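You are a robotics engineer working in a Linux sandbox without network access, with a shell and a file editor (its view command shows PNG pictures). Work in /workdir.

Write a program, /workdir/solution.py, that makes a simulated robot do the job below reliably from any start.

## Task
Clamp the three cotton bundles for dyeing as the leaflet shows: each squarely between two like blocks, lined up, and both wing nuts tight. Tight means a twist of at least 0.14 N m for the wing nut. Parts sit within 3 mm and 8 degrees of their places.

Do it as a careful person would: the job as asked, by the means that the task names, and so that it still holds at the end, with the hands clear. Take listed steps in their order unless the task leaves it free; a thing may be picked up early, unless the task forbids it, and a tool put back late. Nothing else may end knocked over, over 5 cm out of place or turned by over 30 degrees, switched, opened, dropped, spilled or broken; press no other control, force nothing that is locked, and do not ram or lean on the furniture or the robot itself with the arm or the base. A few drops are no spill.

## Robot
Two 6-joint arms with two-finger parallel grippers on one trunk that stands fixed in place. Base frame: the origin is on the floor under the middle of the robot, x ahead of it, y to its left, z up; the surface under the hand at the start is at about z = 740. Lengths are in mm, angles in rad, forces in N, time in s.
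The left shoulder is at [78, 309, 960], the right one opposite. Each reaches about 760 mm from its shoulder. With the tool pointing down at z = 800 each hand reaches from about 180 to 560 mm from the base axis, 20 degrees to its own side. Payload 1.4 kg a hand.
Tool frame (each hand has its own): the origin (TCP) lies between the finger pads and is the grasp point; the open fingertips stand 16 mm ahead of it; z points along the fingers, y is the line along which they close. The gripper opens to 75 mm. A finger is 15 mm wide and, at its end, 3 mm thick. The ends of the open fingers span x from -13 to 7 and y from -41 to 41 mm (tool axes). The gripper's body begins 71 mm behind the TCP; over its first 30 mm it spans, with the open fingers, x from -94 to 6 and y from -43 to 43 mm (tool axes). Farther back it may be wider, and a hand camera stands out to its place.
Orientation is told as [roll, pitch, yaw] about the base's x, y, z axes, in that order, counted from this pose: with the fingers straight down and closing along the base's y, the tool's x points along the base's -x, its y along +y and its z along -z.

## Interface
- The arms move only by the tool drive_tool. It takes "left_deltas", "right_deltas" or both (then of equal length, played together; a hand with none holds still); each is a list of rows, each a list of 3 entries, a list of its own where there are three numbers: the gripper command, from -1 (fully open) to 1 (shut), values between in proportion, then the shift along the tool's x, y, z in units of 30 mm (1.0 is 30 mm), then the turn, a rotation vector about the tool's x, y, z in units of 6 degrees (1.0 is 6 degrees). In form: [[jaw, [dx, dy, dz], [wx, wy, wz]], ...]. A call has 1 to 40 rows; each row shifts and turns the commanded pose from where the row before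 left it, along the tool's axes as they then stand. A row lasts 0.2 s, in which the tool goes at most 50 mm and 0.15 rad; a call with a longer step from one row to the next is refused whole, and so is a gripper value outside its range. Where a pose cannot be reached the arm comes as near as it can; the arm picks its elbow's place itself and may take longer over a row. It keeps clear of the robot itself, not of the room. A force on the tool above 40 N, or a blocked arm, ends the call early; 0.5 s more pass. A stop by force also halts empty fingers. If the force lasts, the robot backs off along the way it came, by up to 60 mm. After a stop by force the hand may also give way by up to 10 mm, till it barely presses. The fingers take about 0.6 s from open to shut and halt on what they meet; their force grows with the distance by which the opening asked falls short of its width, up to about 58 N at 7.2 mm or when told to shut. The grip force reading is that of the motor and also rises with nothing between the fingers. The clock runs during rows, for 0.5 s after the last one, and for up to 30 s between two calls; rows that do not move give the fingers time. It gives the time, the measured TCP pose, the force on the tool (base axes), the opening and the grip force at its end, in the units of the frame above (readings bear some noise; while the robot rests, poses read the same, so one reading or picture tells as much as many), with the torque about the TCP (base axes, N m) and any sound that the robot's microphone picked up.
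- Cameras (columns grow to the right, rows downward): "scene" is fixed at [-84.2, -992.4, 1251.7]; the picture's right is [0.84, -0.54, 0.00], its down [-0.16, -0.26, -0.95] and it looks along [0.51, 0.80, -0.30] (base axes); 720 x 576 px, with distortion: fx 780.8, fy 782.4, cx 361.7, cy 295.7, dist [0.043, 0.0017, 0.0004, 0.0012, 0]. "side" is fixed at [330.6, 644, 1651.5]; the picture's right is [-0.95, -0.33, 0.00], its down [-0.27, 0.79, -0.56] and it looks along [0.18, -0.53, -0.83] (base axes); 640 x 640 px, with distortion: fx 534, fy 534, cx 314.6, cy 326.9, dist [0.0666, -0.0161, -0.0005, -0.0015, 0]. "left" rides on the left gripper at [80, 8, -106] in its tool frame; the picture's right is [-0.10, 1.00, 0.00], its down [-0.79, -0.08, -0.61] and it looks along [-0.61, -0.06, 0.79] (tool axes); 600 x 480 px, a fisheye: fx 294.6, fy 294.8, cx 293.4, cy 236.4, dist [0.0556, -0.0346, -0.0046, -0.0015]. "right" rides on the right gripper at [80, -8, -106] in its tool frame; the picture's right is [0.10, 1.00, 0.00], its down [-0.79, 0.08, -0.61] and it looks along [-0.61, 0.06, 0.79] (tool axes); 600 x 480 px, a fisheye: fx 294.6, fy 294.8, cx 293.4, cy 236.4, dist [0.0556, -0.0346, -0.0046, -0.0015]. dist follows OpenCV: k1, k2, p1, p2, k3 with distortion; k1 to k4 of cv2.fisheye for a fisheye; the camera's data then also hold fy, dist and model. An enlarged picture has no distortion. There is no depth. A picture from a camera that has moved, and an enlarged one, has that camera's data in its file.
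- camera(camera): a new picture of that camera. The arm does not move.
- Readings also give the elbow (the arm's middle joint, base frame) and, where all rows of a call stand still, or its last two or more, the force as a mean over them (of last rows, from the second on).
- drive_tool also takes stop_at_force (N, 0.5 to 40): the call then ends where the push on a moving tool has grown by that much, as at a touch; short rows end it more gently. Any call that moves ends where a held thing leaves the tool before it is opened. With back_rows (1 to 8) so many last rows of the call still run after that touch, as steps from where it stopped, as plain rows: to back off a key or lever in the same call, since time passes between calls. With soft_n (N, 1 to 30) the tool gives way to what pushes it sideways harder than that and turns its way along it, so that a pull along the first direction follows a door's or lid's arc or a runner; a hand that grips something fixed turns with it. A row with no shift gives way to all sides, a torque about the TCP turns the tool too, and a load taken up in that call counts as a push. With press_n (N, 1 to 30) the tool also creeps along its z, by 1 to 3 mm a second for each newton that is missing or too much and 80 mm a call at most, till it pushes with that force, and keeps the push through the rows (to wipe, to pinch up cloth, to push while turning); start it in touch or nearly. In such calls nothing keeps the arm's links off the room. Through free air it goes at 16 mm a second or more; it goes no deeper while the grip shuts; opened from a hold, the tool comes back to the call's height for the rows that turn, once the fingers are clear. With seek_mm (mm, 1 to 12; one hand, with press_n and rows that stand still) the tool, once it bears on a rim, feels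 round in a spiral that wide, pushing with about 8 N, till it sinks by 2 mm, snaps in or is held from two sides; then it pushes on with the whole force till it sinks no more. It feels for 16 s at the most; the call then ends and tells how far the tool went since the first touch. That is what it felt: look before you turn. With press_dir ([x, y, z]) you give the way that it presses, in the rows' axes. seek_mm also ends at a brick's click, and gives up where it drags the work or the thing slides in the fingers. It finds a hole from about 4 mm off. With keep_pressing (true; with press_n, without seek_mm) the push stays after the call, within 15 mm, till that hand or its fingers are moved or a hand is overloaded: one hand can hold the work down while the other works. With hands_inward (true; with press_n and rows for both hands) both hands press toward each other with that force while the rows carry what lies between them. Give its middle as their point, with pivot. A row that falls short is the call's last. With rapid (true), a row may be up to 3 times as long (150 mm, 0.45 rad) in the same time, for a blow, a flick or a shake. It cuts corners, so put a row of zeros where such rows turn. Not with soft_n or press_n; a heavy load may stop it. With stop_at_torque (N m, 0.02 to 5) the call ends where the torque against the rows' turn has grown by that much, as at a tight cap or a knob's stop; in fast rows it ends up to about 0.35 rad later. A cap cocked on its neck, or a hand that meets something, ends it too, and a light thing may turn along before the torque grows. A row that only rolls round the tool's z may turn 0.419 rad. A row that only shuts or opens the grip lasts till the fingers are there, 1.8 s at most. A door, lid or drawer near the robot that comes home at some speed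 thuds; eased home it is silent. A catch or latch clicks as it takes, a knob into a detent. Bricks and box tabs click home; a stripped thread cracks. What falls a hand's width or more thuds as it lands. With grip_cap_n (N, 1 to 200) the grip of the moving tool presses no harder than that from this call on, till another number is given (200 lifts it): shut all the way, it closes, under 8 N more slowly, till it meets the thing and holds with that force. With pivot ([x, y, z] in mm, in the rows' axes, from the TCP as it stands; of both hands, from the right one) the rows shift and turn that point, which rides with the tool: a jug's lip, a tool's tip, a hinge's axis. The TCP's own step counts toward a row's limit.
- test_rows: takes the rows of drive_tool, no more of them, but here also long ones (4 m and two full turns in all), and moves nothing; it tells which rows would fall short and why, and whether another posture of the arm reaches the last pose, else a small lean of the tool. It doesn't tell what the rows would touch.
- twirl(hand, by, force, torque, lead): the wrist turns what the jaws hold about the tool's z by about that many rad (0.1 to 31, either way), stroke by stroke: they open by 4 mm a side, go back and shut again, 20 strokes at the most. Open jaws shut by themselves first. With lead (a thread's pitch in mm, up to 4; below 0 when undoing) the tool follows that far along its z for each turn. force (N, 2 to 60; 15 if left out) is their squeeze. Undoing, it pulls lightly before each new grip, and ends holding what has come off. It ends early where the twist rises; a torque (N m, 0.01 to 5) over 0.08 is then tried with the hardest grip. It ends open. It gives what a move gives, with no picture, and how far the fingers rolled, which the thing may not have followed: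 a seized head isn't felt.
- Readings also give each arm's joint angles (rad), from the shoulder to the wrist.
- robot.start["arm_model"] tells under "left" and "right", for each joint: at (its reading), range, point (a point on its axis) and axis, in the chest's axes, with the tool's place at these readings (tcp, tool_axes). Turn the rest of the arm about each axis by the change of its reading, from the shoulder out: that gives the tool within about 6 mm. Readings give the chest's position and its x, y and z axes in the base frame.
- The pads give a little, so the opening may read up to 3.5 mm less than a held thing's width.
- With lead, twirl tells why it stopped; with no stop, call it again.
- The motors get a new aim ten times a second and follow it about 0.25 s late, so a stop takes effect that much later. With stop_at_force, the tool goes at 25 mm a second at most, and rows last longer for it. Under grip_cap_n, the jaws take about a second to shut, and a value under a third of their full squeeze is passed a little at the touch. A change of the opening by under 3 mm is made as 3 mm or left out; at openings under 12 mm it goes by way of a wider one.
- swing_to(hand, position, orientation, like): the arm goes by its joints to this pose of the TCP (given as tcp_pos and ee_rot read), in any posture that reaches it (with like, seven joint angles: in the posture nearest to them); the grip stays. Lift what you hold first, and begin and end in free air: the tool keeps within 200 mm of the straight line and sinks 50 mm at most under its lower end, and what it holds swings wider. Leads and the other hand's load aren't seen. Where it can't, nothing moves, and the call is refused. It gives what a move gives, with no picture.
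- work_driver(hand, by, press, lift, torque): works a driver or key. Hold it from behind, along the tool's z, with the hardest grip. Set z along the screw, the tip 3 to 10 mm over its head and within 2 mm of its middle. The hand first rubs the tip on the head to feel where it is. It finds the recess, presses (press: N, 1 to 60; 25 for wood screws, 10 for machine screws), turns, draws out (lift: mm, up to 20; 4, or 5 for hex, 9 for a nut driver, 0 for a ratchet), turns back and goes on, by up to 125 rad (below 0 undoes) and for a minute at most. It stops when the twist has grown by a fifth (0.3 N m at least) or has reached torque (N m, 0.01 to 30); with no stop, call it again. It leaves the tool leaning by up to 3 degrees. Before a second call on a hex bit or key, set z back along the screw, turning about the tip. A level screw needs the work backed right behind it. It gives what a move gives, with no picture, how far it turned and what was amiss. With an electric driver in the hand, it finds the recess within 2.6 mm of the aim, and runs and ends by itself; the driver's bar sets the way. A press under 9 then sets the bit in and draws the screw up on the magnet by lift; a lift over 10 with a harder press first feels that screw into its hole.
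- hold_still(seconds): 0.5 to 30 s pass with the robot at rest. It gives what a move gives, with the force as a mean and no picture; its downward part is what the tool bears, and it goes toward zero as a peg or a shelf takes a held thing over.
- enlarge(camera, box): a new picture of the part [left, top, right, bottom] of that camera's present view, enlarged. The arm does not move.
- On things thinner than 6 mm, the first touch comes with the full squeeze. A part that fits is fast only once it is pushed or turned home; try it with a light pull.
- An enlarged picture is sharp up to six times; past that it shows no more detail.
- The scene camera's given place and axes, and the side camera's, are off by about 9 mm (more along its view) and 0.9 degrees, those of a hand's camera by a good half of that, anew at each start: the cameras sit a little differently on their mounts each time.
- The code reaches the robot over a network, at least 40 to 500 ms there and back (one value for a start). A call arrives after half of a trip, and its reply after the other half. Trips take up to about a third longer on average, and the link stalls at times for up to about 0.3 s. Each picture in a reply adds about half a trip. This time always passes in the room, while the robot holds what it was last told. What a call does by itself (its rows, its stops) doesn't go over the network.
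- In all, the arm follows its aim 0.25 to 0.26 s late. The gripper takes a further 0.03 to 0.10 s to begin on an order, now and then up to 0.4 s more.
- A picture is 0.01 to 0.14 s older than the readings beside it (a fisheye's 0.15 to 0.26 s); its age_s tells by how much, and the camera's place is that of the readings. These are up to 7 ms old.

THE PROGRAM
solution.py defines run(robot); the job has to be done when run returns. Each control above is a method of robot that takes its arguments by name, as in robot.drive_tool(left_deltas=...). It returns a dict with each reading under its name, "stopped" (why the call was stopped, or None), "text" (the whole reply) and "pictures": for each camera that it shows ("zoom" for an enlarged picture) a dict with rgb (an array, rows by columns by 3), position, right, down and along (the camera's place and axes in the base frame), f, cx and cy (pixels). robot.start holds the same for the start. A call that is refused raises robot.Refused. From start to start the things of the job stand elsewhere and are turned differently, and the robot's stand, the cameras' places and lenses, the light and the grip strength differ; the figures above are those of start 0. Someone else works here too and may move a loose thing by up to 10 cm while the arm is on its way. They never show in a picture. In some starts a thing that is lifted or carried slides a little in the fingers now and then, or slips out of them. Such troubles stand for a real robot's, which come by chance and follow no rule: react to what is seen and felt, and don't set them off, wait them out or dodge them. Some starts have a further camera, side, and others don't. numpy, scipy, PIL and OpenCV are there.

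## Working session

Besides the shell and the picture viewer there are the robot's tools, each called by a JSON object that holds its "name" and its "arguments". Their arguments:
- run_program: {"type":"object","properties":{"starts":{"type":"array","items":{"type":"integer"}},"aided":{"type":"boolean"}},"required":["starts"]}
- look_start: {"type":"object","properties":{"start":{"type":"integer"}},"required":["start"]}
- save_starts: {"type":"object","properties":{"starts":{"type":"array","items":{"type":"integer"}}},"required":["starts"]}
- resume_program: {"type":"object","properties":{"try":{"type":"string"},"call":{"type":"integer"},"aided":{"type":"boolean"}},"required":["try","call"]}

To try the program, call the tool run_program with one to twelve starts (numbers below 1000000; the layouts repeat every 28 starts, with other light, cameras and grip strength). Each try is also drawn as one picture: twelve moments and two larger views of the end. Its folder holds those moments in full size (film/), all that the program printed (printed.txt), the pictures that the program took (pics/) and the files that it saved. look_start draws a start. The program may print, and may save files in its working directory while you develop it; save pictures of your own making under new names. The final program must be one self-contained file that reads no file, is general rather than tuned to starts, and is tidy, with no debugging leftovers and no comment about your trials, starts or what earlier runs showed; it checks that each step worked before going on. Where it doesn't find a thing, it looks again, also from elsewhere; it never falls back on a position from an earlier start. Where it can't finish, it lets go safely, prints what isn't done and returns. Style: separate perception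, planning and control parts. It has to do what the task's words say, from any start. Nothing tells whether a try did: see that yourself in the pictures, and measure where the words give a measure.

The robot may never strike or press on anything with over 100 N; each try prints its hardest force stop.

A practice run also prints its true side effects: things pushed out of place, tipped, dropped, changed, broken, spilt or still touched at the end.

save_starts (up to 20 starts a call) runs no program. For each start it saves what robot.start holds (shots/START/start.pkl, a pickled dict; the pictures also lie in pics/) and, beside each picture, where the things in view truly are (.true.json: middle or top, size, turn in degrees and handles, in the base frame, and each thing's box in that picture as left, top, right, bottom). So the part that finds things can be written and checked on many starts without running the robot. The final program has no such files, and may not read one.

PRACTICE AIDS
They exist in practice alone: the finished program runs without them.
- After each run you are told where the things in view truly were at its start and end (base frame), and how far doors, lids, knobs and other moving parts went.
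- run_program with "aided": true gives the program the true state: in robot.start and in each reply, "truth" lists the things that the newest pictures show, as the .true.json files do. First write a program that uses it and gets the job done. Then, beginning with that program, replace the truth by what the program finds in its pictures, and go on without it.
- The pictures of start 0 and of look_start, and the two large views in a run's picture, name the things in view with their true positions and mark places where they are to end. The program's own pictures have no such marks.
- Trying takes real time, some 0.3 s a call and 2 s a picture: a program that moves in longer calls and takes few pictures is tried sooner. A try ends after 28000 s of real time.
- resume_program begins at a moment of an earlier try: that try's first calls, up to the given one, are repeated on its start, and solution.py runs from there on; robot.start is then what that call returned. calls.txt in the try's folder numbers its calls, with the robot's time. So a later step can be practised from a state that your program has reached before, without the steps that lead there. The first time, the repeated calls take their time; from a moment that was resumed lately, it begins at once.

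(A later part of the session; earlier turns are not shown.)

```bash
cd /workdir; cat dev/p5_plan.py
```

```text
# ======================================================================================
# Planning
# ======================================================================================

@dataclass
class Grip:
    """How a kind of part is held."""
    width: float
    force: float
    tip_height: float                    # of the fingertips over the part's underside
    yaw: float = 0.0                     # of the tool in the part's frame
    across: float = 0.0                  # from the part's origin to the middle between the jaws
    pitch: float = 14 * DEG              # the one that suits best
    offsets: tuple = (0,)                # where along the part it may be held

    @property
    def opening(self):
        return min(WIDEST_OPENING, round(self.width + 22))

    @property
    def release(self):
        return round(self.width + 12)


GRIPS = {'round': Grip(38, 30, 7.0),
         'square': Grip(33.6, 30, 7.0),
         'triangle': Grip(37.5, 30, 7.0, across=6.25),
         'bundle': Grip(52, 15, 4.5),
         'bar': Grip(40, 55, 3.0, pitch=3 * DEG, offsets=(0, -30, 30)),
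         'nut': Grip(36, 200, 6.0, yaw=math.pi / 2)}
STUD_GRIP = Grip(6, 55, 50)
PITCHES = np.array([14, 3, 24, -8, 33, 41, 46]) * DEG
FINE_PITCHES = PITCHES[:4]
PAD_MIDDLE, FINGERTIP = (-1.0, 0.0, 11.0), [(6.5, 0.0, 16.0), (-6.5, 0.0, 16.0)]
HOOK_GAP, HOOK_HEIGHT = 12, 2.5          # where the fingertips come down to hook an edge: behind it, over the table
SHUT_TIPS = [(x, y, 16.0) for x in (-6.5, 6.5) for y in (-2.5, 2.5)]
TABLE_GRID = np.array([(x, y, TABLE_Z) for x in range(240, 620, 20) for y in range(-640, 660, 20)])
LOOK_HEIGHT = 45.0
IMPOSSIBLE = 100.0
EASY_ELBOW = 0.6                         # a straighter arm follows small corrections poorly
STROKE_END = 90 * DEG                    # of the hand, to either side of the arm's direction


def grasp_pose(grip, pitch, flip=0.0):
    """The tool's pose in the frame of a part that it grips."""
    tool = tool_pose((0, 0, 0), 0.0, pitch)
    tool[:3, 3] = -apply(tool, PAD_MIDDLE)[0], 0, grip.tip_height - apply(tool, FINGERTIP)[:, 2].min()
    return shift(y=grip.across) @ turn(z=grip.yaw + flip) @ tool


def ways_to_hold(shape, pitches):
    """The grasps of a kind of part at these pitches, each with its cost."""
    grip = GRIPS[shape.name]
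    return [(2.5 * abs(pitch - grip.pitch) + abs(offset) / 60, shift(offset) @ grasp_pose(grip, pitch, flip))
            for pitch in pitches for flip in ((0.0, math.pi) if grip.across else (0.0,)) for offset in grip.offsets]


def squared_in_jaws(held):
    """The pose in the tool's frame that a part takes when the jaws shut on its flat y faces."""
    across = np.array([0.0, math.copysign(1, held[1, 1]), 0.0])
    return pose(rotation(np.cross(held[:3, 1], across)) @ held[:3, :3], held[:3, 3] * (1, 0, 1))


def tool_yaw(tool):
    return math.atan2(-tool[0, 1], tool[1, 1])


def gap(shape, place, part, floor=0.0):
    """About the least distance, up to 40 mm, from a shape at a pose to what of a part rises above the floor."""
    bodies = [body for body in part.shape.bodies if part.position[2] + body.vertices[:, 2].max() > floor]
    points = apply(inverse(part.pose) @ place, shape.points)
    points = points[(points[:, 2] < part.shape.height + 40) & (np.hypot(*points[:, :2].T) < part.shape.radius + 60)]
    if not len(points) or not bodies:
        return 40.0
    edges = apply(inverse(place) @ part.pose, np.vstack([body.points for body in bodies]))
    return float(min(*(body.distance(points).min() for body in bodies), shape.distance(edges).min(), 40.0))


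@dataclass
class Move:
    """An arm that takes a part by a grasp, and the pose to which it is to bring the part."""
    cost: float
    arm: Arm
    grasp: np.ndarray
    goal: np.ndarray


def easiest(moves):
    return min((move for move in moves if move.cost < IMPOSSIBLE), key=lambda move: move.cost, default=None)


class Planner:
    """Chooses arms, grasps, places and paths from what the scene knows."""

    def __init__(self, scene):
        self.scene = scene
        self.failed_grasps = []          # poses of the tool; the next attempt comes from another side

    def clearance(self, shape, place, *ignored, floor=0.0):
        return min((gap(shape, place, part, floor) for part in self.scene.standing(*ignored)), default=40.0)

    # ---------------------------------------------------------------- paths

    @staticmethod
    def within_reach(arm, tool):
        """The pose, drawn in or raised forward as far as the elbow and the wrist need it."""
        for _ in range(40):
            elbow, wrist = arm.joints(arm.reading_for(tool, rounds=1))[2:4]
            azimuth = arm.polar(tool[:3, 3])[0]
            if elbow < JOINT_RANGES[2, 0] - 0.03:
                tool = shift(*-4 * heading(azimuth)) @ tool
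            elif wrist > JOINT_RANGES[3, 1]:
                tool = pose(rotation(1.5 * DEG * heading(azimuth - math.pi / 2)) @ tool[:3, :3], tool[:3, 3])
            else:
                break
        return tool

    def sweep(self, arm, start, end):
        """Poses from start to end, round the arm's root and the way that the wrist can turn."""
        def unfold(tool):
            azimuth, radius = arm.polar(tool[:3, 3])
            yaw = azimuth + wrap(tool_yaw(tool) - azimuth)
            return np.array([azimuth, radius, tool[2, 3], yaw]), turn(z=-yaw) @ pose(tool[:3, :3])

        (first, first_lean), (last, last_lean) = unfold(start), unfold(end)
        count = 1 + int(max(length(end[:3, 3] - start[:3, 3]) / 30, abs(last[3] - first[3]) / 0.25))
        poses = []
        for share in np.linspace(0, 1, count + 1):
            azimuth, radius, z, yaw = first + (last - first) * share
            tool = level_pose(*arm.point(azimuth, radius, z), yaw) @ blend(first_lean, last_lean, share)
            poses.append(self.within_reach(arm, tool))
        return poses

    def route(self, arm, goal):
        """Up, across and down to the goal, no higher than is needed to pass well clear of things."""
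        start = arm.pose
        bodies = [(gripper_shape(5 * math.ceil(arm.opening / 5)), np.eye(4))]
        bodies += [(part.shape, part.local.value) for part in self.scene.parts if part.holder is arm]
        for height in TABLE_Z + np.array([160] if self.scene.missing() else [40, 65, 90, 115, 135, 160]):
            path = self.sweep(arm, *(shift(z=max(0, height - tool[2, 3])) @ tool for tool in (start, goal)))
            if all(self.clearance(shape, tool @ local) > 14 for tool in path for shape, local in bodies) \
                    and not any(map(arm.meets_body, path)):
                break
        return path

    @staticmethod
    def facing(arm, position, target):
        """The tool's pose at a position from which its camera has the target in the free part of its picture."""
        yaw, pitch = math.atan2(*(target - position)[1::-1]), 0.0
        for _ in range(3):
            sight = target - apply(tool_pose(position, yaw, pitch), arm.lens[:3, 3])
            pitch = math.atan2(length(sight[:2]), -sight[2]) - 17 * DEG
        return tool_pose(position, yaw, pitch)

    def watch_poses(self, watcher, worker, tool):
        """Two poses from which the watcher together best sees the bar's ends past the worker at this pose."""
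        base = self.scene.base.pose
        middle = apply(base, (0, 0, 60))
        ends = apply(base, [(x, 0, z) for x in STUDS for z in (BOARD_TOP + 10, STUD_TOP + 15)])
        busy, gripper, back = worker.skeleton(tool), gripper_shape(40), inverse(tool)

        def keeps_off(watching):
            return nearest(np.vstack([watcher.skeleton(watching), watching[:3, 3]]), np.vstack([busy, ends])) > 150

        poses, gains = [], []
        for offset, radius, z in itertools.product(range(-60, 31, 10), range(240, 600, 50), range(900, 1110, 40)):
            position = watcher.point(watcher.polar(middle)[0] - offset * DEG * watcher.side, radius, z)
            watching = self.facing(watcher, position, middle)
            if not 230 < position[0] < 560 or watcher.slack(watching) < 0.05 or watcher.meets_body(watching) \
                    or not keeps_off(watching):
                continue
            eye = apply(watching, watcher.lens[:3, 3])
            free = ~gripper.hides(apply(back, eye), apply(back, ends), 12.0)
            free &= [nearest(np.linspace(eye, end, 20), busy[:15]) > 60 for end in ends]
            sights = ends[1::2] - eye
            worth = (0.1 + 0.9 * free.reshape(2, 2).all(1)) * (400 / np.linalg.norm(sights, axis=1)) ** 2
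            worth *= ramp(unit(eye - middle)[2], 0.2, 0.45)
            poses.append(watching)
            gains.append([w * (np.eye(3) - np.outer(s, s)) for w, s in zip(worth, unit(sights))])
        gains = np.reshape(gains, (-1, 2, 3, 3))
        doubts = np.trace(np.linalg.inv(gains[:, None] + gains + 0.05 * np.eye(3)), axis1=3, axis2=4).sum(2)
        for pair in np.transpose(np.unravel_index(np.argsort(doubts, axis=None), doubts.shape)):
            if all(map(keeps_off, self.sweep(watcher, *(poses[k] for k in pair)))):
                return [poses[k] for k in pair]
        return []

    # ---------------------------------------------------------------- grasps

    def strain(self, arm, tool, opening, *ignored):
        """How awkward it is to work at this pose of the tool; at least IMPOSSIBLE where it cannot be done."""
        slack = min(arm.slack(tool), arm.slack(shift(z=30) @ tool) + 0.02)
        gripper = gripper_shape(opening)
        heights = apply(tool, gripper.corners)[:, 2]
        if slack < 0 or heights[gripper.corners[:, 2] < -20].min() < TABLE_Z + 7 or arm.meets_body(tool):
            return IMPOSSIBLE * (2 + abs(slack))
        clearance = self.clearance(gripper, tool, *ignored, floor=heights.min() - 1.0)
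        if clearance < 2.5:
            return IMPOSSIBLE + 2.5 - clearance
        failures = sum(length(twist_between(tool, failed) * (1, 1, 1, 50, 50, 50)) < 30
                       for failed in self.failed_grasps)
        return 4 * max(0.0, 0.2 - slack) + max(0.0, 1 - clearance / 12) + 0.15 * abs(arm.joints(tool)[5]) + failures

    def best_turn(self, arm, part, place, grasp, opening=None):
        """The least strain of holding the part at a place by this grasp, and the place turned to suit."""
        opening = opening or GRIPS[part.shape.name].release
        turned = [place @ like for like in part.shape.likenesses()]
        return min(((self.strain(arm, each @ grasp, opening, part), each) for each in turned),
                   key=lambda option: option[0])

    def pickups(self, part, pitches):
        """For each arm and way to hold the part: its cost, the arm and the grasp."""
        for arm, (cost, grasp) in itertools.product(self.scene.arms, ways_to_hold(part.shape, pitches)):
            if arm.polar(part.position)[1] < 720:
                strain, turned = self.best_turn(arm, part, part.pose, grasp, GRIPS[part.shape.name].opening)
                if strain < IMPOSSIBLE:
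                    yield strain + cost, arm, inverse(part.pose) @ turned @ grasp

    def goal_strain(self, arm, part, goal, grasp):
        """The strain of holding the part at its goal; a nut also has to be turned there.

        The arm that is farther from the base is only used where it has reach to spare for lining the part up.
        """
        if part.shape is NUT:
            return self.stroke_strain(arm, part, goal, grasp)
        strain, turned = self.best_turn(arm, part, goal, grasp)
        stretched = strain < IMPOSSIBLE and arm.joints(arm.reading_for(shift(z=30) @ turned @ grasp))[2] < EASY_ELBOW
        return IMPOSSIBLE if stretched and arm is not self.builder(self.scene.base.pose) else strain

    def direct(self, part, goal):
        """The easiest way to take the part to the goal in one go, or None."""
        return easiest(Move(cost + self.goal_strain(arm, part, goal, grasp), arm, grasp, goal)
                       for cost, arm, grasp in self.pickups(part, FINE_PITCHES))

    @staticmethod
    def stroke_room(arm, tool):
        """How far the hand may still turn clockwise."""
        return wrap(tool_yaw(tool) - arm.polar(tool[:3, 3])[0]) + STROKE_END

    def stroke_start(self, arm, place, grasp):
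        """The tool's pose at which it grips a nut for the longest stroke."""
        tools = [place @ like @ grasp for like in NUT.likenesses()]
        return min(tools, key=lambda tool: abs(self.stroke_room(arm, tool) - STROKE_END - 15 * DEG))

    def stroke_strain(self, arm, nut, place, grasp):
        """The strain of turning a nut at this place through whole strokes."""
        middle = arm.polar(place[:3, 3])[0] - tool_yaw(place @ grasp)
        return max(self.strain(arm, place @ turn(z=middle + angle) @ grasp, GRIPS['nut'].release, nut)
                   for angle in (-STROKE_END, 0, STROKE_END))

    def turning(self, nut):
        """The easiest arm and grasp by which to turn a nut that is on its stud, or None."""
        return easiest(Move(cost + self.stroke_strain(arm, nut, nut.pose, grasp), arm, grasp, nut.pose)
                       for arm in self.scene.arms for cost, grasp in ways_to_hold(NUT, FINE_PITCHES))

    # ---------------------------------------------------------------- bringing parts within reach

    def room(self, part, points, yaw, kept_free=()):
        """At each of the points, how far the part would keep from all else, and from the table's edge."""
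        spine, girth = (np.linspace(-135, 135, 10), 24) if part.shape is BAR else ([0.0], part.shape.radius)
        discs = points[:, None] + np.outer(spine, heading(yaw)) + (0, 0, 5)
        others = [(other.shape, other.pose) for other in self.scene.standing(part)] + list(kept_free)
        rooms = [shape.solids[0].distance(apply(inverse(place), discs)).min(1) for shape, place in others]
        inside = [min(map(self.scene.room_on_table, row[[0, -1]])) for row in discs]
        return np.min(rooms, axis=0) - girth, np.array(inside) - girth

    def spots(self, part, points, yaw, kept_free=()):
        """Those of the points at which the part may stand, each with the room that it has there."""
        rooms, inside = self.room(part, points, yaw, kept_free)
        return [(point, room) for point, room in zip(points, np.minimum(rooms, inside - 10)) if room > 10]

    def useful_grasps(self, arm, part, goal=None):
        """The grasps by which the arm could take the part on to its goal, if it has one."""
        grasps = [grasp for _, grasp in ways_to_hold(part.shape, FINE_PITCHES[:3])]
        return [grasp for grasp in grasps
                if goal is not None and self.goal_strain(arm, part, goal, grasp) < IMPOSSIBLE] or grasps

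    def taking_strain(self, arm, part, place, grasps):
        """How awkward it would be for the arm to take the part from this place by one of the grasps."""
        return min(self.best_turn(arm, part, place, grasp, GRIPS[part.shape.name].opening)[0] for grasp in grasps)

    def first_pickups(self, part):
        """The pickups that will do for a part which is only to be set down elsewhere."""
        return self.pickups(part, FINE_PITCHES if part.shape is BAR else PITCHES)

    def relay(self, part, receiver, final_goal, kept_free):
        """A move that sets the part down on the table where the receiving arm gets at it well, or None."""
        grasps = self.useful_grasps(receiver, part, final_goal)
        elsewhere = TABLE_GRID[np.linalg.norm(TABLE_GRID - part.position, axis=1) > 30]
        pickups = sorted(self.first_pickups(part), key=lambda pickup: pickup[0])
        yaws = np.arange(0, 180, 15) * DEG if part.shape is BAR else [0.0]
        options = [(max(0, abs(receiver.polar(point)[1] - 370) - 80) / 25 + max(0, arm.polar(point)[1] - 480) / 50
                    + max(0, 50 - room) / 15 + length(point - part.position) / 400, arm, point, yaw)
                   for yaw in yaws if pickups for point, room in self.spots(part, elsewhere, yaw, kept_free)
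                   for arm in {pickup[1] for pickup in pickups}
                   if receiver.polar(point)[1] < 600 and arm.polar(point)[1] < (600 if part.shape is BAR else 720)]
        moves = []
        for awkwardness, arm, point, yaw in sorted(options, key=lambda option: option[0])[:400]:
            if moves and awkwardness > easiest(moves).cost - 1:
                break
            if part.shape is not BAR:
                yaw = np.mean([each.polar(point)[0] for each in (arm, receiver)]) - GRIPS[part.shape.name].yaw
            goal = level_pose(*point, yaw)
            awkwardness += self.taking_strain(receiver, part, goal, grasps)
            own = [pickup for pickup in pickups if pickup[1] is arm][:7]
            moves += [Move(cost + awkwardness + self.best_turn(arm, part, goal, grasp)[0], arm, grasp, goal)
                      for cost, _, grasp in own if awkwardness < IMPOSSIBLE]
            moves = [move for move in moves if move.cost < IMPOSSIBLE]
        return easiest(moves)

    @staticmethod
    def press_pose(arm, point, roll):
        """The pose, as upright as the arm's reach allows, at which the shut fingertips bear on a point."""
        for pitch in np.arange(0, 56, 3) * DEG:
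            tool = tool_pose((0, 0, 0), arm.polar(point)[0], pitch) @ turn(z=roll)
            tips = apply(tool, SHUT_TIPS)
            tool[:3, 3] = point - (*tips[:, :2].mean(0), tips[:, 2].min())
            if arm.slack(tool) > (0.25 if pitch < 40 * DEG else 0.12):
                break
        return tool

    @staticmethod
    def purchases(part, way):
        """Where the fingertips may bear, from the part's foot, to draw it that way; each with its risk of slipping."""
        top = np.array([0, 0, HUB_TOP if part.shape is NUT else part.shape.height])
        across = abs(way @ part.pose[:3, 1])
        if part.shape is BAR and across > math.cos(32 * DEG):
            yield 6 * (1 - across), (0, 0, HOOK_HEIGHT) - way * (GRIPS['bar'].width / 2 + HOOK_GAP) / across
        yield 4 if part.shape is BAR else 0, top

    def drag(self, part, receiver):
        """How to draw in a part that cannot be carried: the arm and the poses of its shut fingers, or None."""
        yaw = yaw_of(part.pose)
        takers = [receiver] if any(self.first_pickups(part)) else self.scene.arms
        steps = np.array([(x, y, 0) for x in range(-200, 1, 10) for y in range(-300, 301, 20)])
        points = flat_on_table(part.pose)[:3, 3] + steps
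        options = [(length(point - part.position) / 100 + max(0, 35 - room) / 8 + max(0, arm.polar(point)[1] - 490) / 15
                    + 3 * (arm is not receiver), arm, point)
                   for point, room in self.spots(part, points, yaw)
                   for arm in takers if arm.polar(point)[1] < 560]
        best, grasps = (IMPOSSIBLE, None), self.useful_grasps(receiver, part)
        for awkwardness, taker, point in sorted(options, key=lambda option: option[0])[:200]:
            if awkwardness > best[0] - 0.5:
                break
            track = np.linspace(part.position, point, 2 + int(length(point - part.position) / 25))
            rooms = self.room(part, track, yaw)[0]
            blocked = rooms[1:].min() < min(8, rooms[0])
            if blocked or self.taking_strain(taker, part, level_pose(*point, yaw), grasps) >= IMPOSSIBLE:
                continue
            purchases = self.purchases(part, unit(point - part.position))
            for (risk, purchase), arm, roll in itertools.product(purchases, self.scene.arms, (-90 * DEG, 90 * DEG)):
                if arm.polar(part.position)[1] < 750 and awkwardness + risk < best[0]:
                    tools = [self.press_pose(arm, each + purchase, roll) for each in track]
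                    strain = risk + max(self.strain(arm, tool, 0, part) for tool in tools)
                    strain += 8 * max(0, tilt_of(tools[0]) - 35 * DEG)
                    best = min(best, (awkwardness + strain, (arm, tools)), key=lambda option: option[0])
        return best[1]

    # ---------------------------------------------------------------- the base

    @staticmethod
    def stretch(arm, *base_poses):
        """For each pose of the base, by how much it lies outside the ring in which the arm turns a nut at ease."""
        grasp = grasp_pose(GRIPS['nut'], PITCHES[0])
        for reach in range(475, 410, -5):
            hub = arm.point(0.0, reach, TABLE_Z + BAR_TOP + 30)
            if min(arm.slack(level_pose(*hub, yaw) @ grasp) for yaw in (0.0, math.pi)) > 0.09:
                break
        radii = np.array([[arm.polar(apply(place, (x, 0, 0)))[1] for x in (*STUDS, 0)] for place in base_poses])
        return np.maximum(radii.max(1) - reach, 260 - radii.min(1))

    def builder(self, base_pose):
        """The arm that best reaches the base at this pose."""
        return min(self.scene.arms, key=lambda arm: self.stretch(arm, base_pose)[0])

    def base_move(self):
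        """Where to slide the base so that one arm reaches both studs: the path, and the parts in its way."""
        base, best = self.scene.base, (math.inf, None, [])
        steps = range(-200, 201, 20)
        goals = [level_pose(*base.position + (x, y, 0), yaw_of(base.pose) + yaw * DEG)
                 for x in steps for y in steps for yaw in (0, -12, 12, -25, 25, -40, 40, -55, 55)]
        options = []
        for goal, stretch in zip(goals, np.min([self.stretch(arm, *goals) for arm in self.scene.arms], axis=0)):
            if stretch < -8:
                ends = apply(goal, [(x, 0, 0) for x in STUDS]) - apply(base.pose, [(x, 0, 0) for x in STUDS])
                twist = abs(wrap(yaw_of(goal) - yaw_of(base.pose)))
                options.append((np.linalg.norm(ends, axis=1).mean() + 100 * twist + 2 * max(0, stretch + 25), goal))
        for cost, goal in sorted(options, key=lambda option: option[0]):
            if cost > best[0]:
                break
            if min(self.scene.room_on_table(corner) for corner in apply(goal, BASE.solids[0].vertices)) < 15:
                continue
            path = [blend(base.pose, goal, share) for share in np.linspace(0, 1, 6)[1:]]
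            gaps = {part: [BASE.solids[0].distance(apply(inverse(place) @ part.pose, part.shape.points)).min()
                           for place in path] for part in self.scene.standing(base) if part.holder is None}
            in_way = [part for part in gaps if min(gaps[part]) < 10 or gaps[part][-1] < 22]
            cost += sum(1000 if part.shape is BAR else 90 for part in in_way)
            best = min(best, (cost, path, in_way), key=lambda option: option[0])
        return best[1:]

    def stud_grasp(self, path):
        """The easiest arm and grasp by which to slide the base along the path, or None."""
        base, moves = self.scene.base, []
        for arm, x, pitch, yaw in itertools.product(self.scene.arms, STUDS, PITCHES[:5], np.arange(0, 360, 20) * DEG):
            grasp = shift(x) @ turn(z=yaw) @ grasp_pose(STUD_GRIP, pitch)
            cost = sum(self.strain(arm, place @ grasp, 40, base) for place in (base.pose, path[-1]))
            travel = length((path[-1] @ grasp - base.pose @ grasp)[:3, 3])
            moves.append(Move(cost + abs(pitch) - travel / 30, arm, grasp, path[-1]))
        return easiest(moves)
```

```bash
cd /workdir; cat dev/p6_control.py dev/p2_vision.py
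```

```text
# ======================================================================================
# Control
# ======================================================================================

FAST, SLOW, CREEP = 36.0, 12.0, 4.0      # millimetres in a row
ROW_TURN = 0.13
MOST_ROWS = 40
LEAST_ELBOW = 0.28                       # an arm that is straighter than this gets out of control


class Trouble(Exception):
    """A step went wrong, and has to be planned anew."""


def steps_between(start, end, speed):
    """The poses along a straight move, one for each row."""
    twist = twist_between(start, end)
    count = max(1, math.ceil(max(length(twist[:3]) / speed, length(twist[3:]) / ROW_TURN)))
    return [start @ twist_pose(twist * (k + 1) / count) for k in range(count)]


class Hand:
    """Moves an arm's tool to true poses, and works its gripper."""

    def __init__(self, robot, planner, arm):
        self.robot, self.planner, self.arm = robot, planner, arm
        self.jaw = -1.0
        self.reply = robot.start

    def _send(self, twists, **options):
        rows = [[self.jaw, (twist[:3] / 30).tolist(), (twist[3:] / (6 * DEG)).tolist()] for twist in twists]
        try:
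            self.reply = self.robot.drive_tool(**{self.arm.name + '_deltas': rows}, **options)
        except self.robot.Refused as refusal:
            raise Trouble(str(refusal)) from refusal
        self.arm.note(self.reply)

    def _wait(self, rows, **options):
        self._send(np.zeros((rows, 6)), **options)

    def drive(self, *legs, speed=FAST, rest=2, **options):
        """Go along each leg, a list of poses, with a pause between one leg and the next."""
        reads = [self.arm.read]
        for leg in legs:
            for read in map(self.arm.reading_for, leg):
                if self.arm.joints(read)[2] < LEAST_ELBOW:
                    raise Trouble('the arm is too short for that')
                reads += steps_between(reads[-1], read, speed)
            reads.append(reads[-1])
        reads += reads[-1:] * (rest - 1)
        for first in range(0, len(reads) - 1, MOST_ROWS):
            batch = reads[first:first + MOST_ROWS + 1]
            self._send(map(twist_between, batch, batch[1:]), **options)
            if self.reply['stopped']:
                raise Trouble(self.reply['stopped'])
            if length((self.arm.read - batch[-1])[:3, 3]) > 18:
                raise Trouble('the arm did not get there')

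    def _run_up(self, goal):
        """A pose from which the joints come to the goal always the same way, which takes up their play."""
        sideways = heading(self.arm.polar(goal[:3, 3])[0] + math.pi / 2)
        return pose(rotation((0, 0, 1 * DEG)) @ goal[:3, :3], goal[:3, 3] + 4 * sideways + (0, 0, 6))

    def travel(self, goal):
        """Go to a pose in free air, over the top of whatever stands between."""
        goal = self.planner.within_reach(self.arm, goal)
        run_up = self._run_up(goal)
        step = twist_between(self.arm.pose, goal)
        near = length((goal - self.arm.pose)[:2, 3]) < 12 and length(step[3:]) < 0.2
        route = [] if near else self.planner.route(self.arm, run_up)
        self.drive(*[leg for leg in (route[:1], route[1:], [run_up], [goal]) if leg])

    def rise(self, height, speed=SLOW):
        self.drive([self.planner.within_reach(self.arm, shift(z=height) @ self.arm.pose)], speed=speed)

    def touch_down(self, tool):
        """Come down to a pose, or to where the held part meets the table before that."""
        self.drive([shift(z=7) @ tool], speed=SLOW, rest=1)
        with contextlib.suppress(Trouble):
            self.drive([tool], speed=CREEP / 2, stop_at_force=12)

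    def stir(self, tool, width):
        """Circle ever wider about a pose, so that a hole which rests on a stud finds it."""
        self.drive([shift(*(1 + (width - 1) * share) * heading(6 * math.pi * share)) @ tool
                    for share in np.linspace(0, 1, 34)] + [tool], speed=SLOW)

    def hook(self, tools):
        """Come down behind a part, go along the poses, and lift off; gives the pose reached."""
        self.drive(tools[:1], tools[1:], speed=SLOW)
        reached = self.arm.pose
        self.rise(LOOK_HEIGHT)
        return reached

    def drag(self, tools):
        """Go along the poses while pressing down lightly, make up for the lag, and lift off; gives the pose reached."""
        def pressing():
            return {'press_n': 5, 'press_dir': (-self.arm.pose[2, :3]).tolist()}

        self.drive([shift(z=3) @ tools[0]], speed=SLOW, rest=1)
        self._wait(6, **pressing())
        for leg in (tools, tools[-1:]):
            sunk = shift(z=(self.arm.pose - leg[0])[2, 3])
            with contextlib.suppress(Trouble):
                self.drive([sunk @ tool for tool in leg], speed=2 * CREEP, **pressing())
        reached = self.arm.pose
        with contextlib.suppress(Trouble):
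            self.rise(LOOK_HEIGHT)
        return reached

    def screw(self, axis, angle, advance, sideways=(0.0, 0.0)):
        """Turn clockwise about the upright line through a point, which meanwhile sinks and shifts sideways.

        Gives the angle turned, and the torque against it.  A sharp rise of the torque ends the turn.
        """
        start, shares = self.arm.pose, np.linspace(0, 1, 1 + math.ceil(abs(angle) / 0.12))[1:]
        guard = {'stop_at_torque': 0.15} if abs(angle) > 0.5 else {}
        with contextlib.suppress(Trouble):
            self.drive([level_pose(*axis + share * np.r_[sideways, -advance], -share * angle) @ shift(*-axis) @ start
                        for share in shares], rest=3, **guard)
        turned = wrap(tool_yaw(start) - tool_yaw(self.arm.pose) - angle / 2) + angle / 2
        return turned, self.reply[self.arm.name + '_wrist_torque'][2]

    def set_opening(self, opening):
        """The fingers go to this opening during the next move."""
        self.jaw = 1 - 2 * opening / WIDEST_OPENING

    def open(self, opening):
        self.set_opening(opening)
        self._wait(3)

    def close(self, force):
        """Shut the fingers with this force; gives the width of what they hold."""
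        self.jaw = 1.0
        self._wait(6, grip_cap_n=force)
        return self.arm.opening

    def feels(self, part):
        """Whether the fingers stand as far apart as the part is wide."""
        return abs(self.arm.opening - GRIPS[part.shape.name].width) < 6

    def parked(self):
        azimuth, radius = self.arm.polar(self.arm.pose[:3, 3])
        return azimuth * self.arm.side > 0 and self.arm.pose[2, 3] > TABLE_Z + 150

    def park(self):
        azimuth = 25 * DEG * self.arm.side
        self.travel(tool_pose(self.arm.point(azimuth, 280, 940), azimuth, PITCHES[0]))

# ======================================================================================
# Perception: fitting shapes to pictures
# ======================================================================================

def ramp(value, low, high):
    return np.clip((value - low) / (high - low), 0, 1)


def colour_share(rgb, name):
    """How much each pixel looks like the named kind of part, or like the table (0 to 1)."""
    r, g, b = np.moveaxis(rgb, -1, 0)
    top = rgb.max(-1) + 8
    if name == 'table':
        return ramp((np.minimum(g, b) - r) / top, 0.08, 0.20) * ramp((b - g) / top, 0.36, 0.24)
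    if name == 'round':
        return ramp((r - g) / top, 0.15, 0.45) * ramp((g - b) / (np.abs(r - b) + 8), 0.22, 0.12)
    if name == 'square':
        return ramp((np.minimum(r, g) - b) / top, 0.28, 0.42) * ramp((r - g) / top, 0.32, 0.22)
    if name == 'triangle':
        return ramp((b - np.maximum(r, g)) / top, 0.16, 0.34)
    if name == 'bundle':
        return ramp((top - 8 - rgb.min(-1)) / top, 0.25, 0.13) * ramp(top, 70, 110)
    if name == 'bar':
        return ramp((r - g) / top, 0.03, 0.18) * ramp((g - b) / (np.abs(r - b) + 4), 0.03, 0.13)
    if name == 'finger':
        return ramp(top, 75, 45)
    if name == 'base':
        return ramp((r - g) / top, -0.14, -0.04) * ramp(top, 50, 80)
    return 1 - colour_share(rgb, 'table')


def sample(image, uv):
    uv = np.ascontiguousarray(uv, np.float32)
    return cv2.remap(image, uv[..., 0], uv[..., 1], cv2.INTER_LINEAR, borderMode=cv2.BORDER_REPLICATE)


class View:
    """A picture with its lens.  Whatever stands in `screens` hides the things behind it."""

    def __init__(self, picture):
        self.rgb = np.asarray(picture['rgb'], np.float32)
        self.focal = np.array([picture['f'], picture.get('fy', picture['f'])])
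        self.centre = np.array([picture['cx'], picture['cy']])
        self.fisheye = picture['dist'] if picture.get('model') == 'fisheye' else None
        self.size = np.array(self.rgb.shape[1::-1])
        axes = np.column_stack([picture['right'], picture['down'], picture['along']])
        self.pose = pose(Rotation.from_matrix(axes).as_matrix(), picture['position'])
        self.screens = []                # (shape, pose in the camera's frame, margin)
        self.depth_error = 0.0           # of a distance told from a thing's size, as a share of it
        self._shares = {}

    def _fisheye_radius(self, angle):
        return angle * np.polyval([*self.fisheye[::-1], 1.0], angle * angle)

    def pixels(self, points):
        """Pixels of points given in the camera's frame."""
        if self.fisheye is None:
            return points[..., :2] / np.maximum(points[..., 2:], 1e-3) * self.focal + self.centre
        radius = np.hypot(points[..., 0], points[..., 1]) + 1e-9
        angle = np.minimum(np.arctan2(radius, points[..., 2]), 1.25)
        return points[..., :2] * (self._fisheye_radius(angle) / radius)[..., None] * self.focal + self.centre

    def rays(self, uv):
        flat = (np.asarray(uv, float) - self.centre) / self.focal
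        if self.fisheye is None:
            return unit(np.concatenate([flat, np.ones_like(flat[..., :1])], -1))
        angles = np.linspace(0, 1.25, 200)
        angle = np.interp(np.linalg.norm(flat, axis=-1), self._fisheye_radius(angles), angles)
        return np.concatenate([unit(flat) * np.sin(angle)[..., None], np.cos(angle)[..., None]], -1)

    def on_level(self, uv, z):
        """Where in the room the pixels' lines of sight come down to the height z."""
        rays = self.rays(uv) @ self.pose[:3, :3].T
        return self.pose[:3, 3] + rays * ((z - self.pose[2, 3]) / np.minimum(rays[..., 2:], -1e-3))

    def scale(self, point):
        """Pixels to a millimetre at a point in the camera's frame."""
        return self.focal[0] / length(point)

    def shows(self, points, border=4):
        """Which of the points in the camera's frame lie in the picture and are not hidden."""
        uv = self.pixels(points)
        seen = ((uv >= border) & (uv < self.size - border)).all(1) & (unit(points)[:, 2] > 0.5)
        for shape, place, margin in self.screens:
            back = inverse(place)
            seen &= ~shape.hides(back[:3, 3], apply(back, points), margin)
        return seen

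    def share(self, name):
        if name not in self._shares:
            self._shares[name] = colour_share(cv2.GaussianBlur(self.rgb, (0, 0), 0.8), name)
        return self._shares[name]


@dataclass
class Edges:
    """The edge points of a shape that a view shows; normals point outward on the outline."""
    points: np.ndarray
    uv: np.ndarray
    normals: np.ndarray
    outline: np.ndarray
    half_widths: np.ndarray              # in pixels, where a point is the middle of a rod
    shown: float                         # their share of all the edges that face the camera


def project_edges(view, shape, place):
    rows = shape.edges(inverse(place)[:3, 3])
    seen = view.shows(apply(place, rows[:, :3]))
    points, tangents, outward, radii = np.split(rows[seen], (3, 6, 9), axis=1)
    in_camera = apply(place, points)
    uv = view.pixels(in_camera)
    along = unit(view.pixels(apply(place, points + 0.1 * tangents)) - uv)
    normals = along[:, ::-1] * (1, -1)
    side = ((view.pixels(apply(place, points + 0.1 * outward)) - uv) * normals).sum(1)
    normals[side < 0] *= -1
    sideways = unit(np.cross(in_camera, tangents @ place[:3, :3].T))
    half_widths = np.abs(((view.pixels(in_camera + radii * sideways) - uv) * normals).sum(1))
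    return Edges(points, uv, normals, outward.any(1), half_widths, float(seen.mean()))


def colour_slope(view, uv, normals, offsets):
    """The colour along each normal at evenly spaced offsets, and its rate of change."""
    line = uv[:, None] + normals[:, None] * offsets[:, None]
    along = (normals[:, ::-1] * (1, -1))[:, None]
    profile = sum(sample(view.rgb, line + k * along) for k in (-1.2, 0, 1.2)) / 3
    step = offsets[1] - offsets[0]
    return profile, gaussian_filter1d(profile, 0.8 / step, axis=1, order=1) / step


def edge_strength(view, uv, normals, offsets):
    profile, slope = colour_slope(view, uv, normals, offsets)
    return np.linalg.norm(slope, axis=2) * np.sqrt(150 / (profile.max(2) + 25))


def rod_strength(view, uv, normals, half_widths, offsets):
    """How well a grey strip of the given width on a coloured ground fits at each offset."""
    def colour_at(across):
        line = uv[:, None] + normals[:, None] * (offsets + across[:, None])[..., None]
        along = (normals[:, ::-1] * (1, -1))[:, None]
        rgb = sum(sample(view.rgb, line + k * along) for k in (-1.5, 0, 1.5)) / 3
        return (rgb - rgb.mean(2, keepdims=True)) / (rgb.mean(2, keepdims=True) + 60)

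    gap = 0.8 + 0.15 * half_widths
    steps = []
    for side in (-1, 1):
        inner, outer = (np.linalg.norm(colour_at(side * (0.93 * half_widths + k * gap)), axis=2) for k in (-1, 1))
        steps.append(np.maximum(outer - inner, 0))
    return gaussian_filter1d(150 * np.sqrt(steps[0] * steps[1]), 1.5, axis=1)


def find_edges(view, shape, edges, reach):
    """The offset along its normal to the picture's edge for each edge point, and its weight."""
    offsets = np.arange(-reach - 2, reach + 2.01, 0.5)
    strength = edge_strength(view, edges.uv, edges.normals, offsets)
    rods = edges.half_widths > 0
    if rods.any():
        strength[rods] = rod_strength(view, edges.uv[rods], edges.normals[rods], edges.half_widths[rods], offsets)
    peaks = (strength >= np.roll(strength, 1, 1)) & (strength > np.roll(strength, -1, 1))
    peaks &= np.abs(offsets) <= reach
    merit = np.minimum(strength, 12 + 0.25 * strength) * peaks
    if edges.outline.any():
        line = edges.uv[:, None] + edges.normals[:, None] * offsets[:, None]
        inner, outer = (sample(view.share(shape.name), line + k * edges.normals[:, None]) for k in (-2.5, 2.5))
        merit *= np.where(edges.outline[:, None], 0.3 + np.clip(inner - outer, -0.25, 0.7), 1)
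    best = np.argmax(merit * np.exp(-(offsets / reach) ** 2), axis=1).clip(1, len(offsets) - 2)
    rows = np.arange(len(best))
    a, b, c = (strength[rows, best + k] for k in (-1, 0, 1))
    fine = np.clip(0.5 * (a - c) / np.minimum(a - 2 * b + c, -1e-6), -1, 1)
    return offsets[best] + 0.5 * fine, ramp(merit[rows, best], 1.5, 8)


@dataclass
class Fit:
    """A shape's pose in a camera's frame, and what the picture says of a small twist from there."""
    place: np.ndarray
    support: float                       # the share of its edge points that lie on an edge
    shown: float
    information: np.ndarray
    pull: np.ndarray                     # the information times the twist that the picture asks for

    def blur(self, covariance):
        """Allow for a further error of the fit."""
        damping = np.linalg.inv(np.eye(6) + self.information @ covariance)
        self.information, self.pull = damping @ self.information, damping @ self.pull


def edge_jacobian(view, edges, place):
    """The edge points' pixels, and how they move with a twist and with a swelling of the outline."""
    uv = view.pixels(apply(place, edges.points))
    slopes = np.stack([((view.pixels(apply(place, edges.points + 0.05 * axis)) - uv) * edges.normals).sum(1)
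                       for axis in np.eye(3)], 1) / 0.05
    return uv, np.c_[slopes, np.cross(edges.points, slopes), edges.outline]


def shared_error(view, edges, place, grain):
    """The covariance of the error that blur and glare give to a fit, however many points it has."""
    middle = edges.points.mean(0)
    sight = middle - inverse(place)[:3, 3]
    angle = 2.5 * grain / np.ptp(edges.uv, axis=0).max()
    covariance = np.diag([(0.7 * grain / view.scale(sight)) ** 2] * 3 + [angle ** 2] * 3)
    covariance[:3, :3] += np.outer(sight, sight) * (angle ** 2 + view.depth_error ** 2)
    return adjoint(shift(*middle)) @ covariance @ adjoint(shift(*middle)).T


def refine(view, shape, place, anchor, doubt, reach):
    """Fit the shape's edges to the picture's; `doubt` is the covariance about `anchor`, in its axes."""
    prior = np.linalg.inv(doubt)
    for reach in [*np.geomspace(reach, 2.5, 2 + int(2.5 * math.log(reach / 2.5))), 2.0]:
        edges = project_edges(view, shape, place)
        if len(edges.uv) < 12:
            return Fit(place, 0.0, edges.shown, np.zeros((6, 6)), np.zeros(6))
        grain = 0.3 + 0.08 * view.scale(apply(place, edges.points).mean(0))
        offsets, weights = find_edges(view, shape, edges, reach)
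        targets = edges.uv + offsets[:, None] * edges.normals
        swelling = 0.0
        for scale in (0.6 * reach, 0.35 * reach, 0.3 * reach):
            uv, jacobian = edge_jacobian(view, edges, place)
            misses = ((targets - uv) * edges.normals).sum(1)
            trust = weights / (1 + ((misses - swelling * edges.outline) / max(scale, grain)) ** 2)
            weighted = jacobian * trust[:, None] / (4 * grain ** 2)
            full, pull = weighted.T @ jacobian, weighted.T @ misses
            stiffness = full[6, 6] + 1 / grain ** 2
            information = full[:6, :6] - np.outer(full[6, :6], full[6, :6]) / stiffness
            reduced = pull[:6] - full[6, :6] * pull[6] / stiffness
            step = np.linalg.solve(information + prior, reduced + prior @ twist_between(place, anchor))
            swelling = (pull[6] - full[6, :6] @ step) / stiffness
            place = place @ twist_pose(step)
    close = np.exp(-((misses - swelling * edges.outline) / (0.5 + 2 * grain)) ** 2)
    fit = Fit(place, float(np.mean(weights * close)), edges.shown, information, reduced - information @ step)
    fit.blur(shared_error(view, edges, place, grain))
    return fit


def slide_to_match(view, shape, place, reach):
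    """Slide the shape across the picture by up to `reach` pixels; gives the best score and pose."""
    edges = project_edges(view, shape, place)
    if len(edges.uv) < 12:
        return -1.0, place
    some = np.flatnonzero(edges.half_widths == 0)[::max(1, len(edges.uv) // 110)]
    uv, normals, outline = edges.uv[some], edges.normals[some], edges.outline[some]
    step = max(1.0, reach / 20)
    grid = np.arange(-reach, reach + 0.01, step)
    slides = np.stack(np.meshgrid(grid, grid), -1).reshape(-1, 2)
    at = uv[:, None] + slides
    gap = (1.0 + step) * normals[:, None]
    across = np.linalg.norm(sample(view.rgb, at + gap) - sample(view.rgb, at - gap), axis=2)
    gap = gap[..., ::-1] * (1, -1)
    along = np.linalg.norm(sample(view.rgb, at + gap) - sample(view.rgb, at - gap), axis=2)
    score = ramp(across - along, 4, 40).mean(0)
    if outline.any():
        at, gap = at[outline], (2.0 + step) * normals[outline, None]
        share = view.share(shape.name)
        score += (sample(share, at - gap) - sample(share, at + gap)).mean(0)
    score *= 1 - 0.1 * (slides ** 2).sum(1) / reach ** 2
    best = int(np.argmax(score))
    middle = uv.mean(0)
    before, after = view.rays([middle, middle + slides[best]])
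    distance = length(apply(place, edges.points).mean(0))
    return float(score[best]), shift(*(after - before) * distance) @ place


def match(view, shape, expected, doubt):
    """The best fit of the shape about its expected pose in the camera's frame."""
    scale = view.scale(expected[:3, 3])
    slide = np.clip(3.5 * scale * math.sqrt(np.linalg.eigvalsh(doubt[:3, :3])[-1]), 5, 130)
    yaw_range = min(2.5 * math.sqrt(doubt[5, 5]), shape.symmetry / 2)
    count = int(yaw_range / max(5 / (scale * shape.radius), 0.05 if shape.radius > 60 else 0.2) + 0.5)
    slid = [slide_to_match(view, shape, expected @ turn(z=yaw), slide)
            for yaw in np.linspace(-yaw_range, yaw_range, 2 * count + 3)[1:-1]]
    turning = math.sqrt(np.trace(doubt[3:5, 3:5]) + min(doubt[5, 5], 0.05 ** 2))
    reach = np.clip(scale * shape.radius * 2 * turning + slide / 15, 4, 20)
    starts = [place for _, place in sorted(slid, key=lambda s: -s[0])[:3]]
    fits = [refine(view, shape, start, expected, 4 * doubt, reach) for start in starts]
    if max(fit.support for fit in fits) < 0.85:
        # With a long reach, two edges that lie side by side may both be drawn to the stronger one.
        fits += [refine(view, shape, start, expected, 4 * doubt, 3.0) for start in (starts[0], expected)]
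    return max(fits, key=lambda fit: fit.support)


def colour_match(view, shape, place):
    """How far the shape's upper face, or else all that lies inside its outline, has the shape's colour."""
    points = shape.solids[0].points
    middle, matches = points.mean(0), []
    for inside in (points[points[:, 2] > points[:, 2].max() - 0.1] * (0.8, 0.8, 1), middle + 0.8 * (points - middle)):
        inside = apply(place, inside)
        inside = inside[view.shows(inside)]
        if shape.coloured and len(inside):
            matches.append(float(sample(view.share(shape.name), view.pixels(inside)[None]).mean()))
    return max(matches, default=1.0)


def patches(view, shape):
    """Poses in the room for the patches that have the shape's colour and size and lie on the table."""
    mask = (view.share(shape.name) > 0.5).astype(np.uint8)
    if shape is NUT:
        # Steel has no colour of its own, so the yellow rule that is printed on the table is cut out.
        mask[cv2.dilate(view.share('square'), np.ones((7, 7))) > 0.4] = 0
        mask = cv2.morphologyEx(mask, cv2.MORPH_CLOSE, np.ones((3, 3)))
    else:
        mask = cv2.morphologyEx(mask, cv2.MORPH_OPEN, np.ones((7, 7) if shape is BASE else (3, 3)))
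    long, short = np.sort(np.ptp(shape.corners[:, :2], axis=0))[::-1]
    least = 0.4 if shape is NUT else 0.75
    count, labels, stats, _ = cv2.connectedComponentsWithStats(mask)
    for label in np.flatnonzero(stats[1:, cv2.CC_STAT_AREA] >= 25) + 1:
        patch = (labels == label).astype(np.uint8)
        around = cv2.dilate(patch, np.ones((11, 11))) > cv2.dilate(patch, np.ones((5, 5)))
        ground = view.on_level(np.argwhere(patch)[:, ::-1], TABLE_Z + 12)
        middle, sides, angle = cv2.minAreaRect(ground[:, :2].astype(np.float32))
        if (view.share('table')[around].mean() > 0.45
                and least * long < max(sides) < 1.2 * long + 35 and least * short < min(sides) < 1.2 * short + 35):
            yield level_pose(*middle, TABLE_Z, angle * DEG + (math.pi / 2 if sides[1] > sides[0] else 0))


def best_cover(view, shape):
    """The pose in the room at which the shape best covers its own colour, even where that runs on into other things."""
    def plane(xs, ys, z):
        return np.stack(np.meshgrid(xs, ys, z), -1)[:, :, 0]

    ground = plane(np.arange(150, 760, 5), np.arange(-760, 760, 5), TABLE_Z + 12)
    points = apply(inverse(view.pose), ground)
    contrast = sample(view.share(shape.name) - view.share('table'), view.pixels(points))
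    contrast *= view.shows(points.reshape(-1, 3)).reshape(contrast.shape)
    steps = math.ceil(shape.radius / 5) + 4
    near, options = 5 * np.arange(-steps, steps + 1), []
    for yaw in np.arange(0, min(shape.symmetry, math.pi), 10 / shape.radius):
        distance = shape.solids[0].distance(apply(turn(z=-yaw), plane(near, near, 6)))
        inside, about = distance < 0, np.abs(distance - 13) < 7
        scores = cv2.filter2D(contrast, -1, inside / inside.sum() - about / about.sum(), borderType=cv2.BORDER_CONSTANT)
        options.append((scores.max(), level_pose(*ground.reshape(-1, 3)[scores.argmax(), :2], TABLE_Z, yaw)))
    score, place = max(options, key=lambda option: option[0])
    return [place] if score > (0.9 if shape.radius > 60 else 1.15) else []
```

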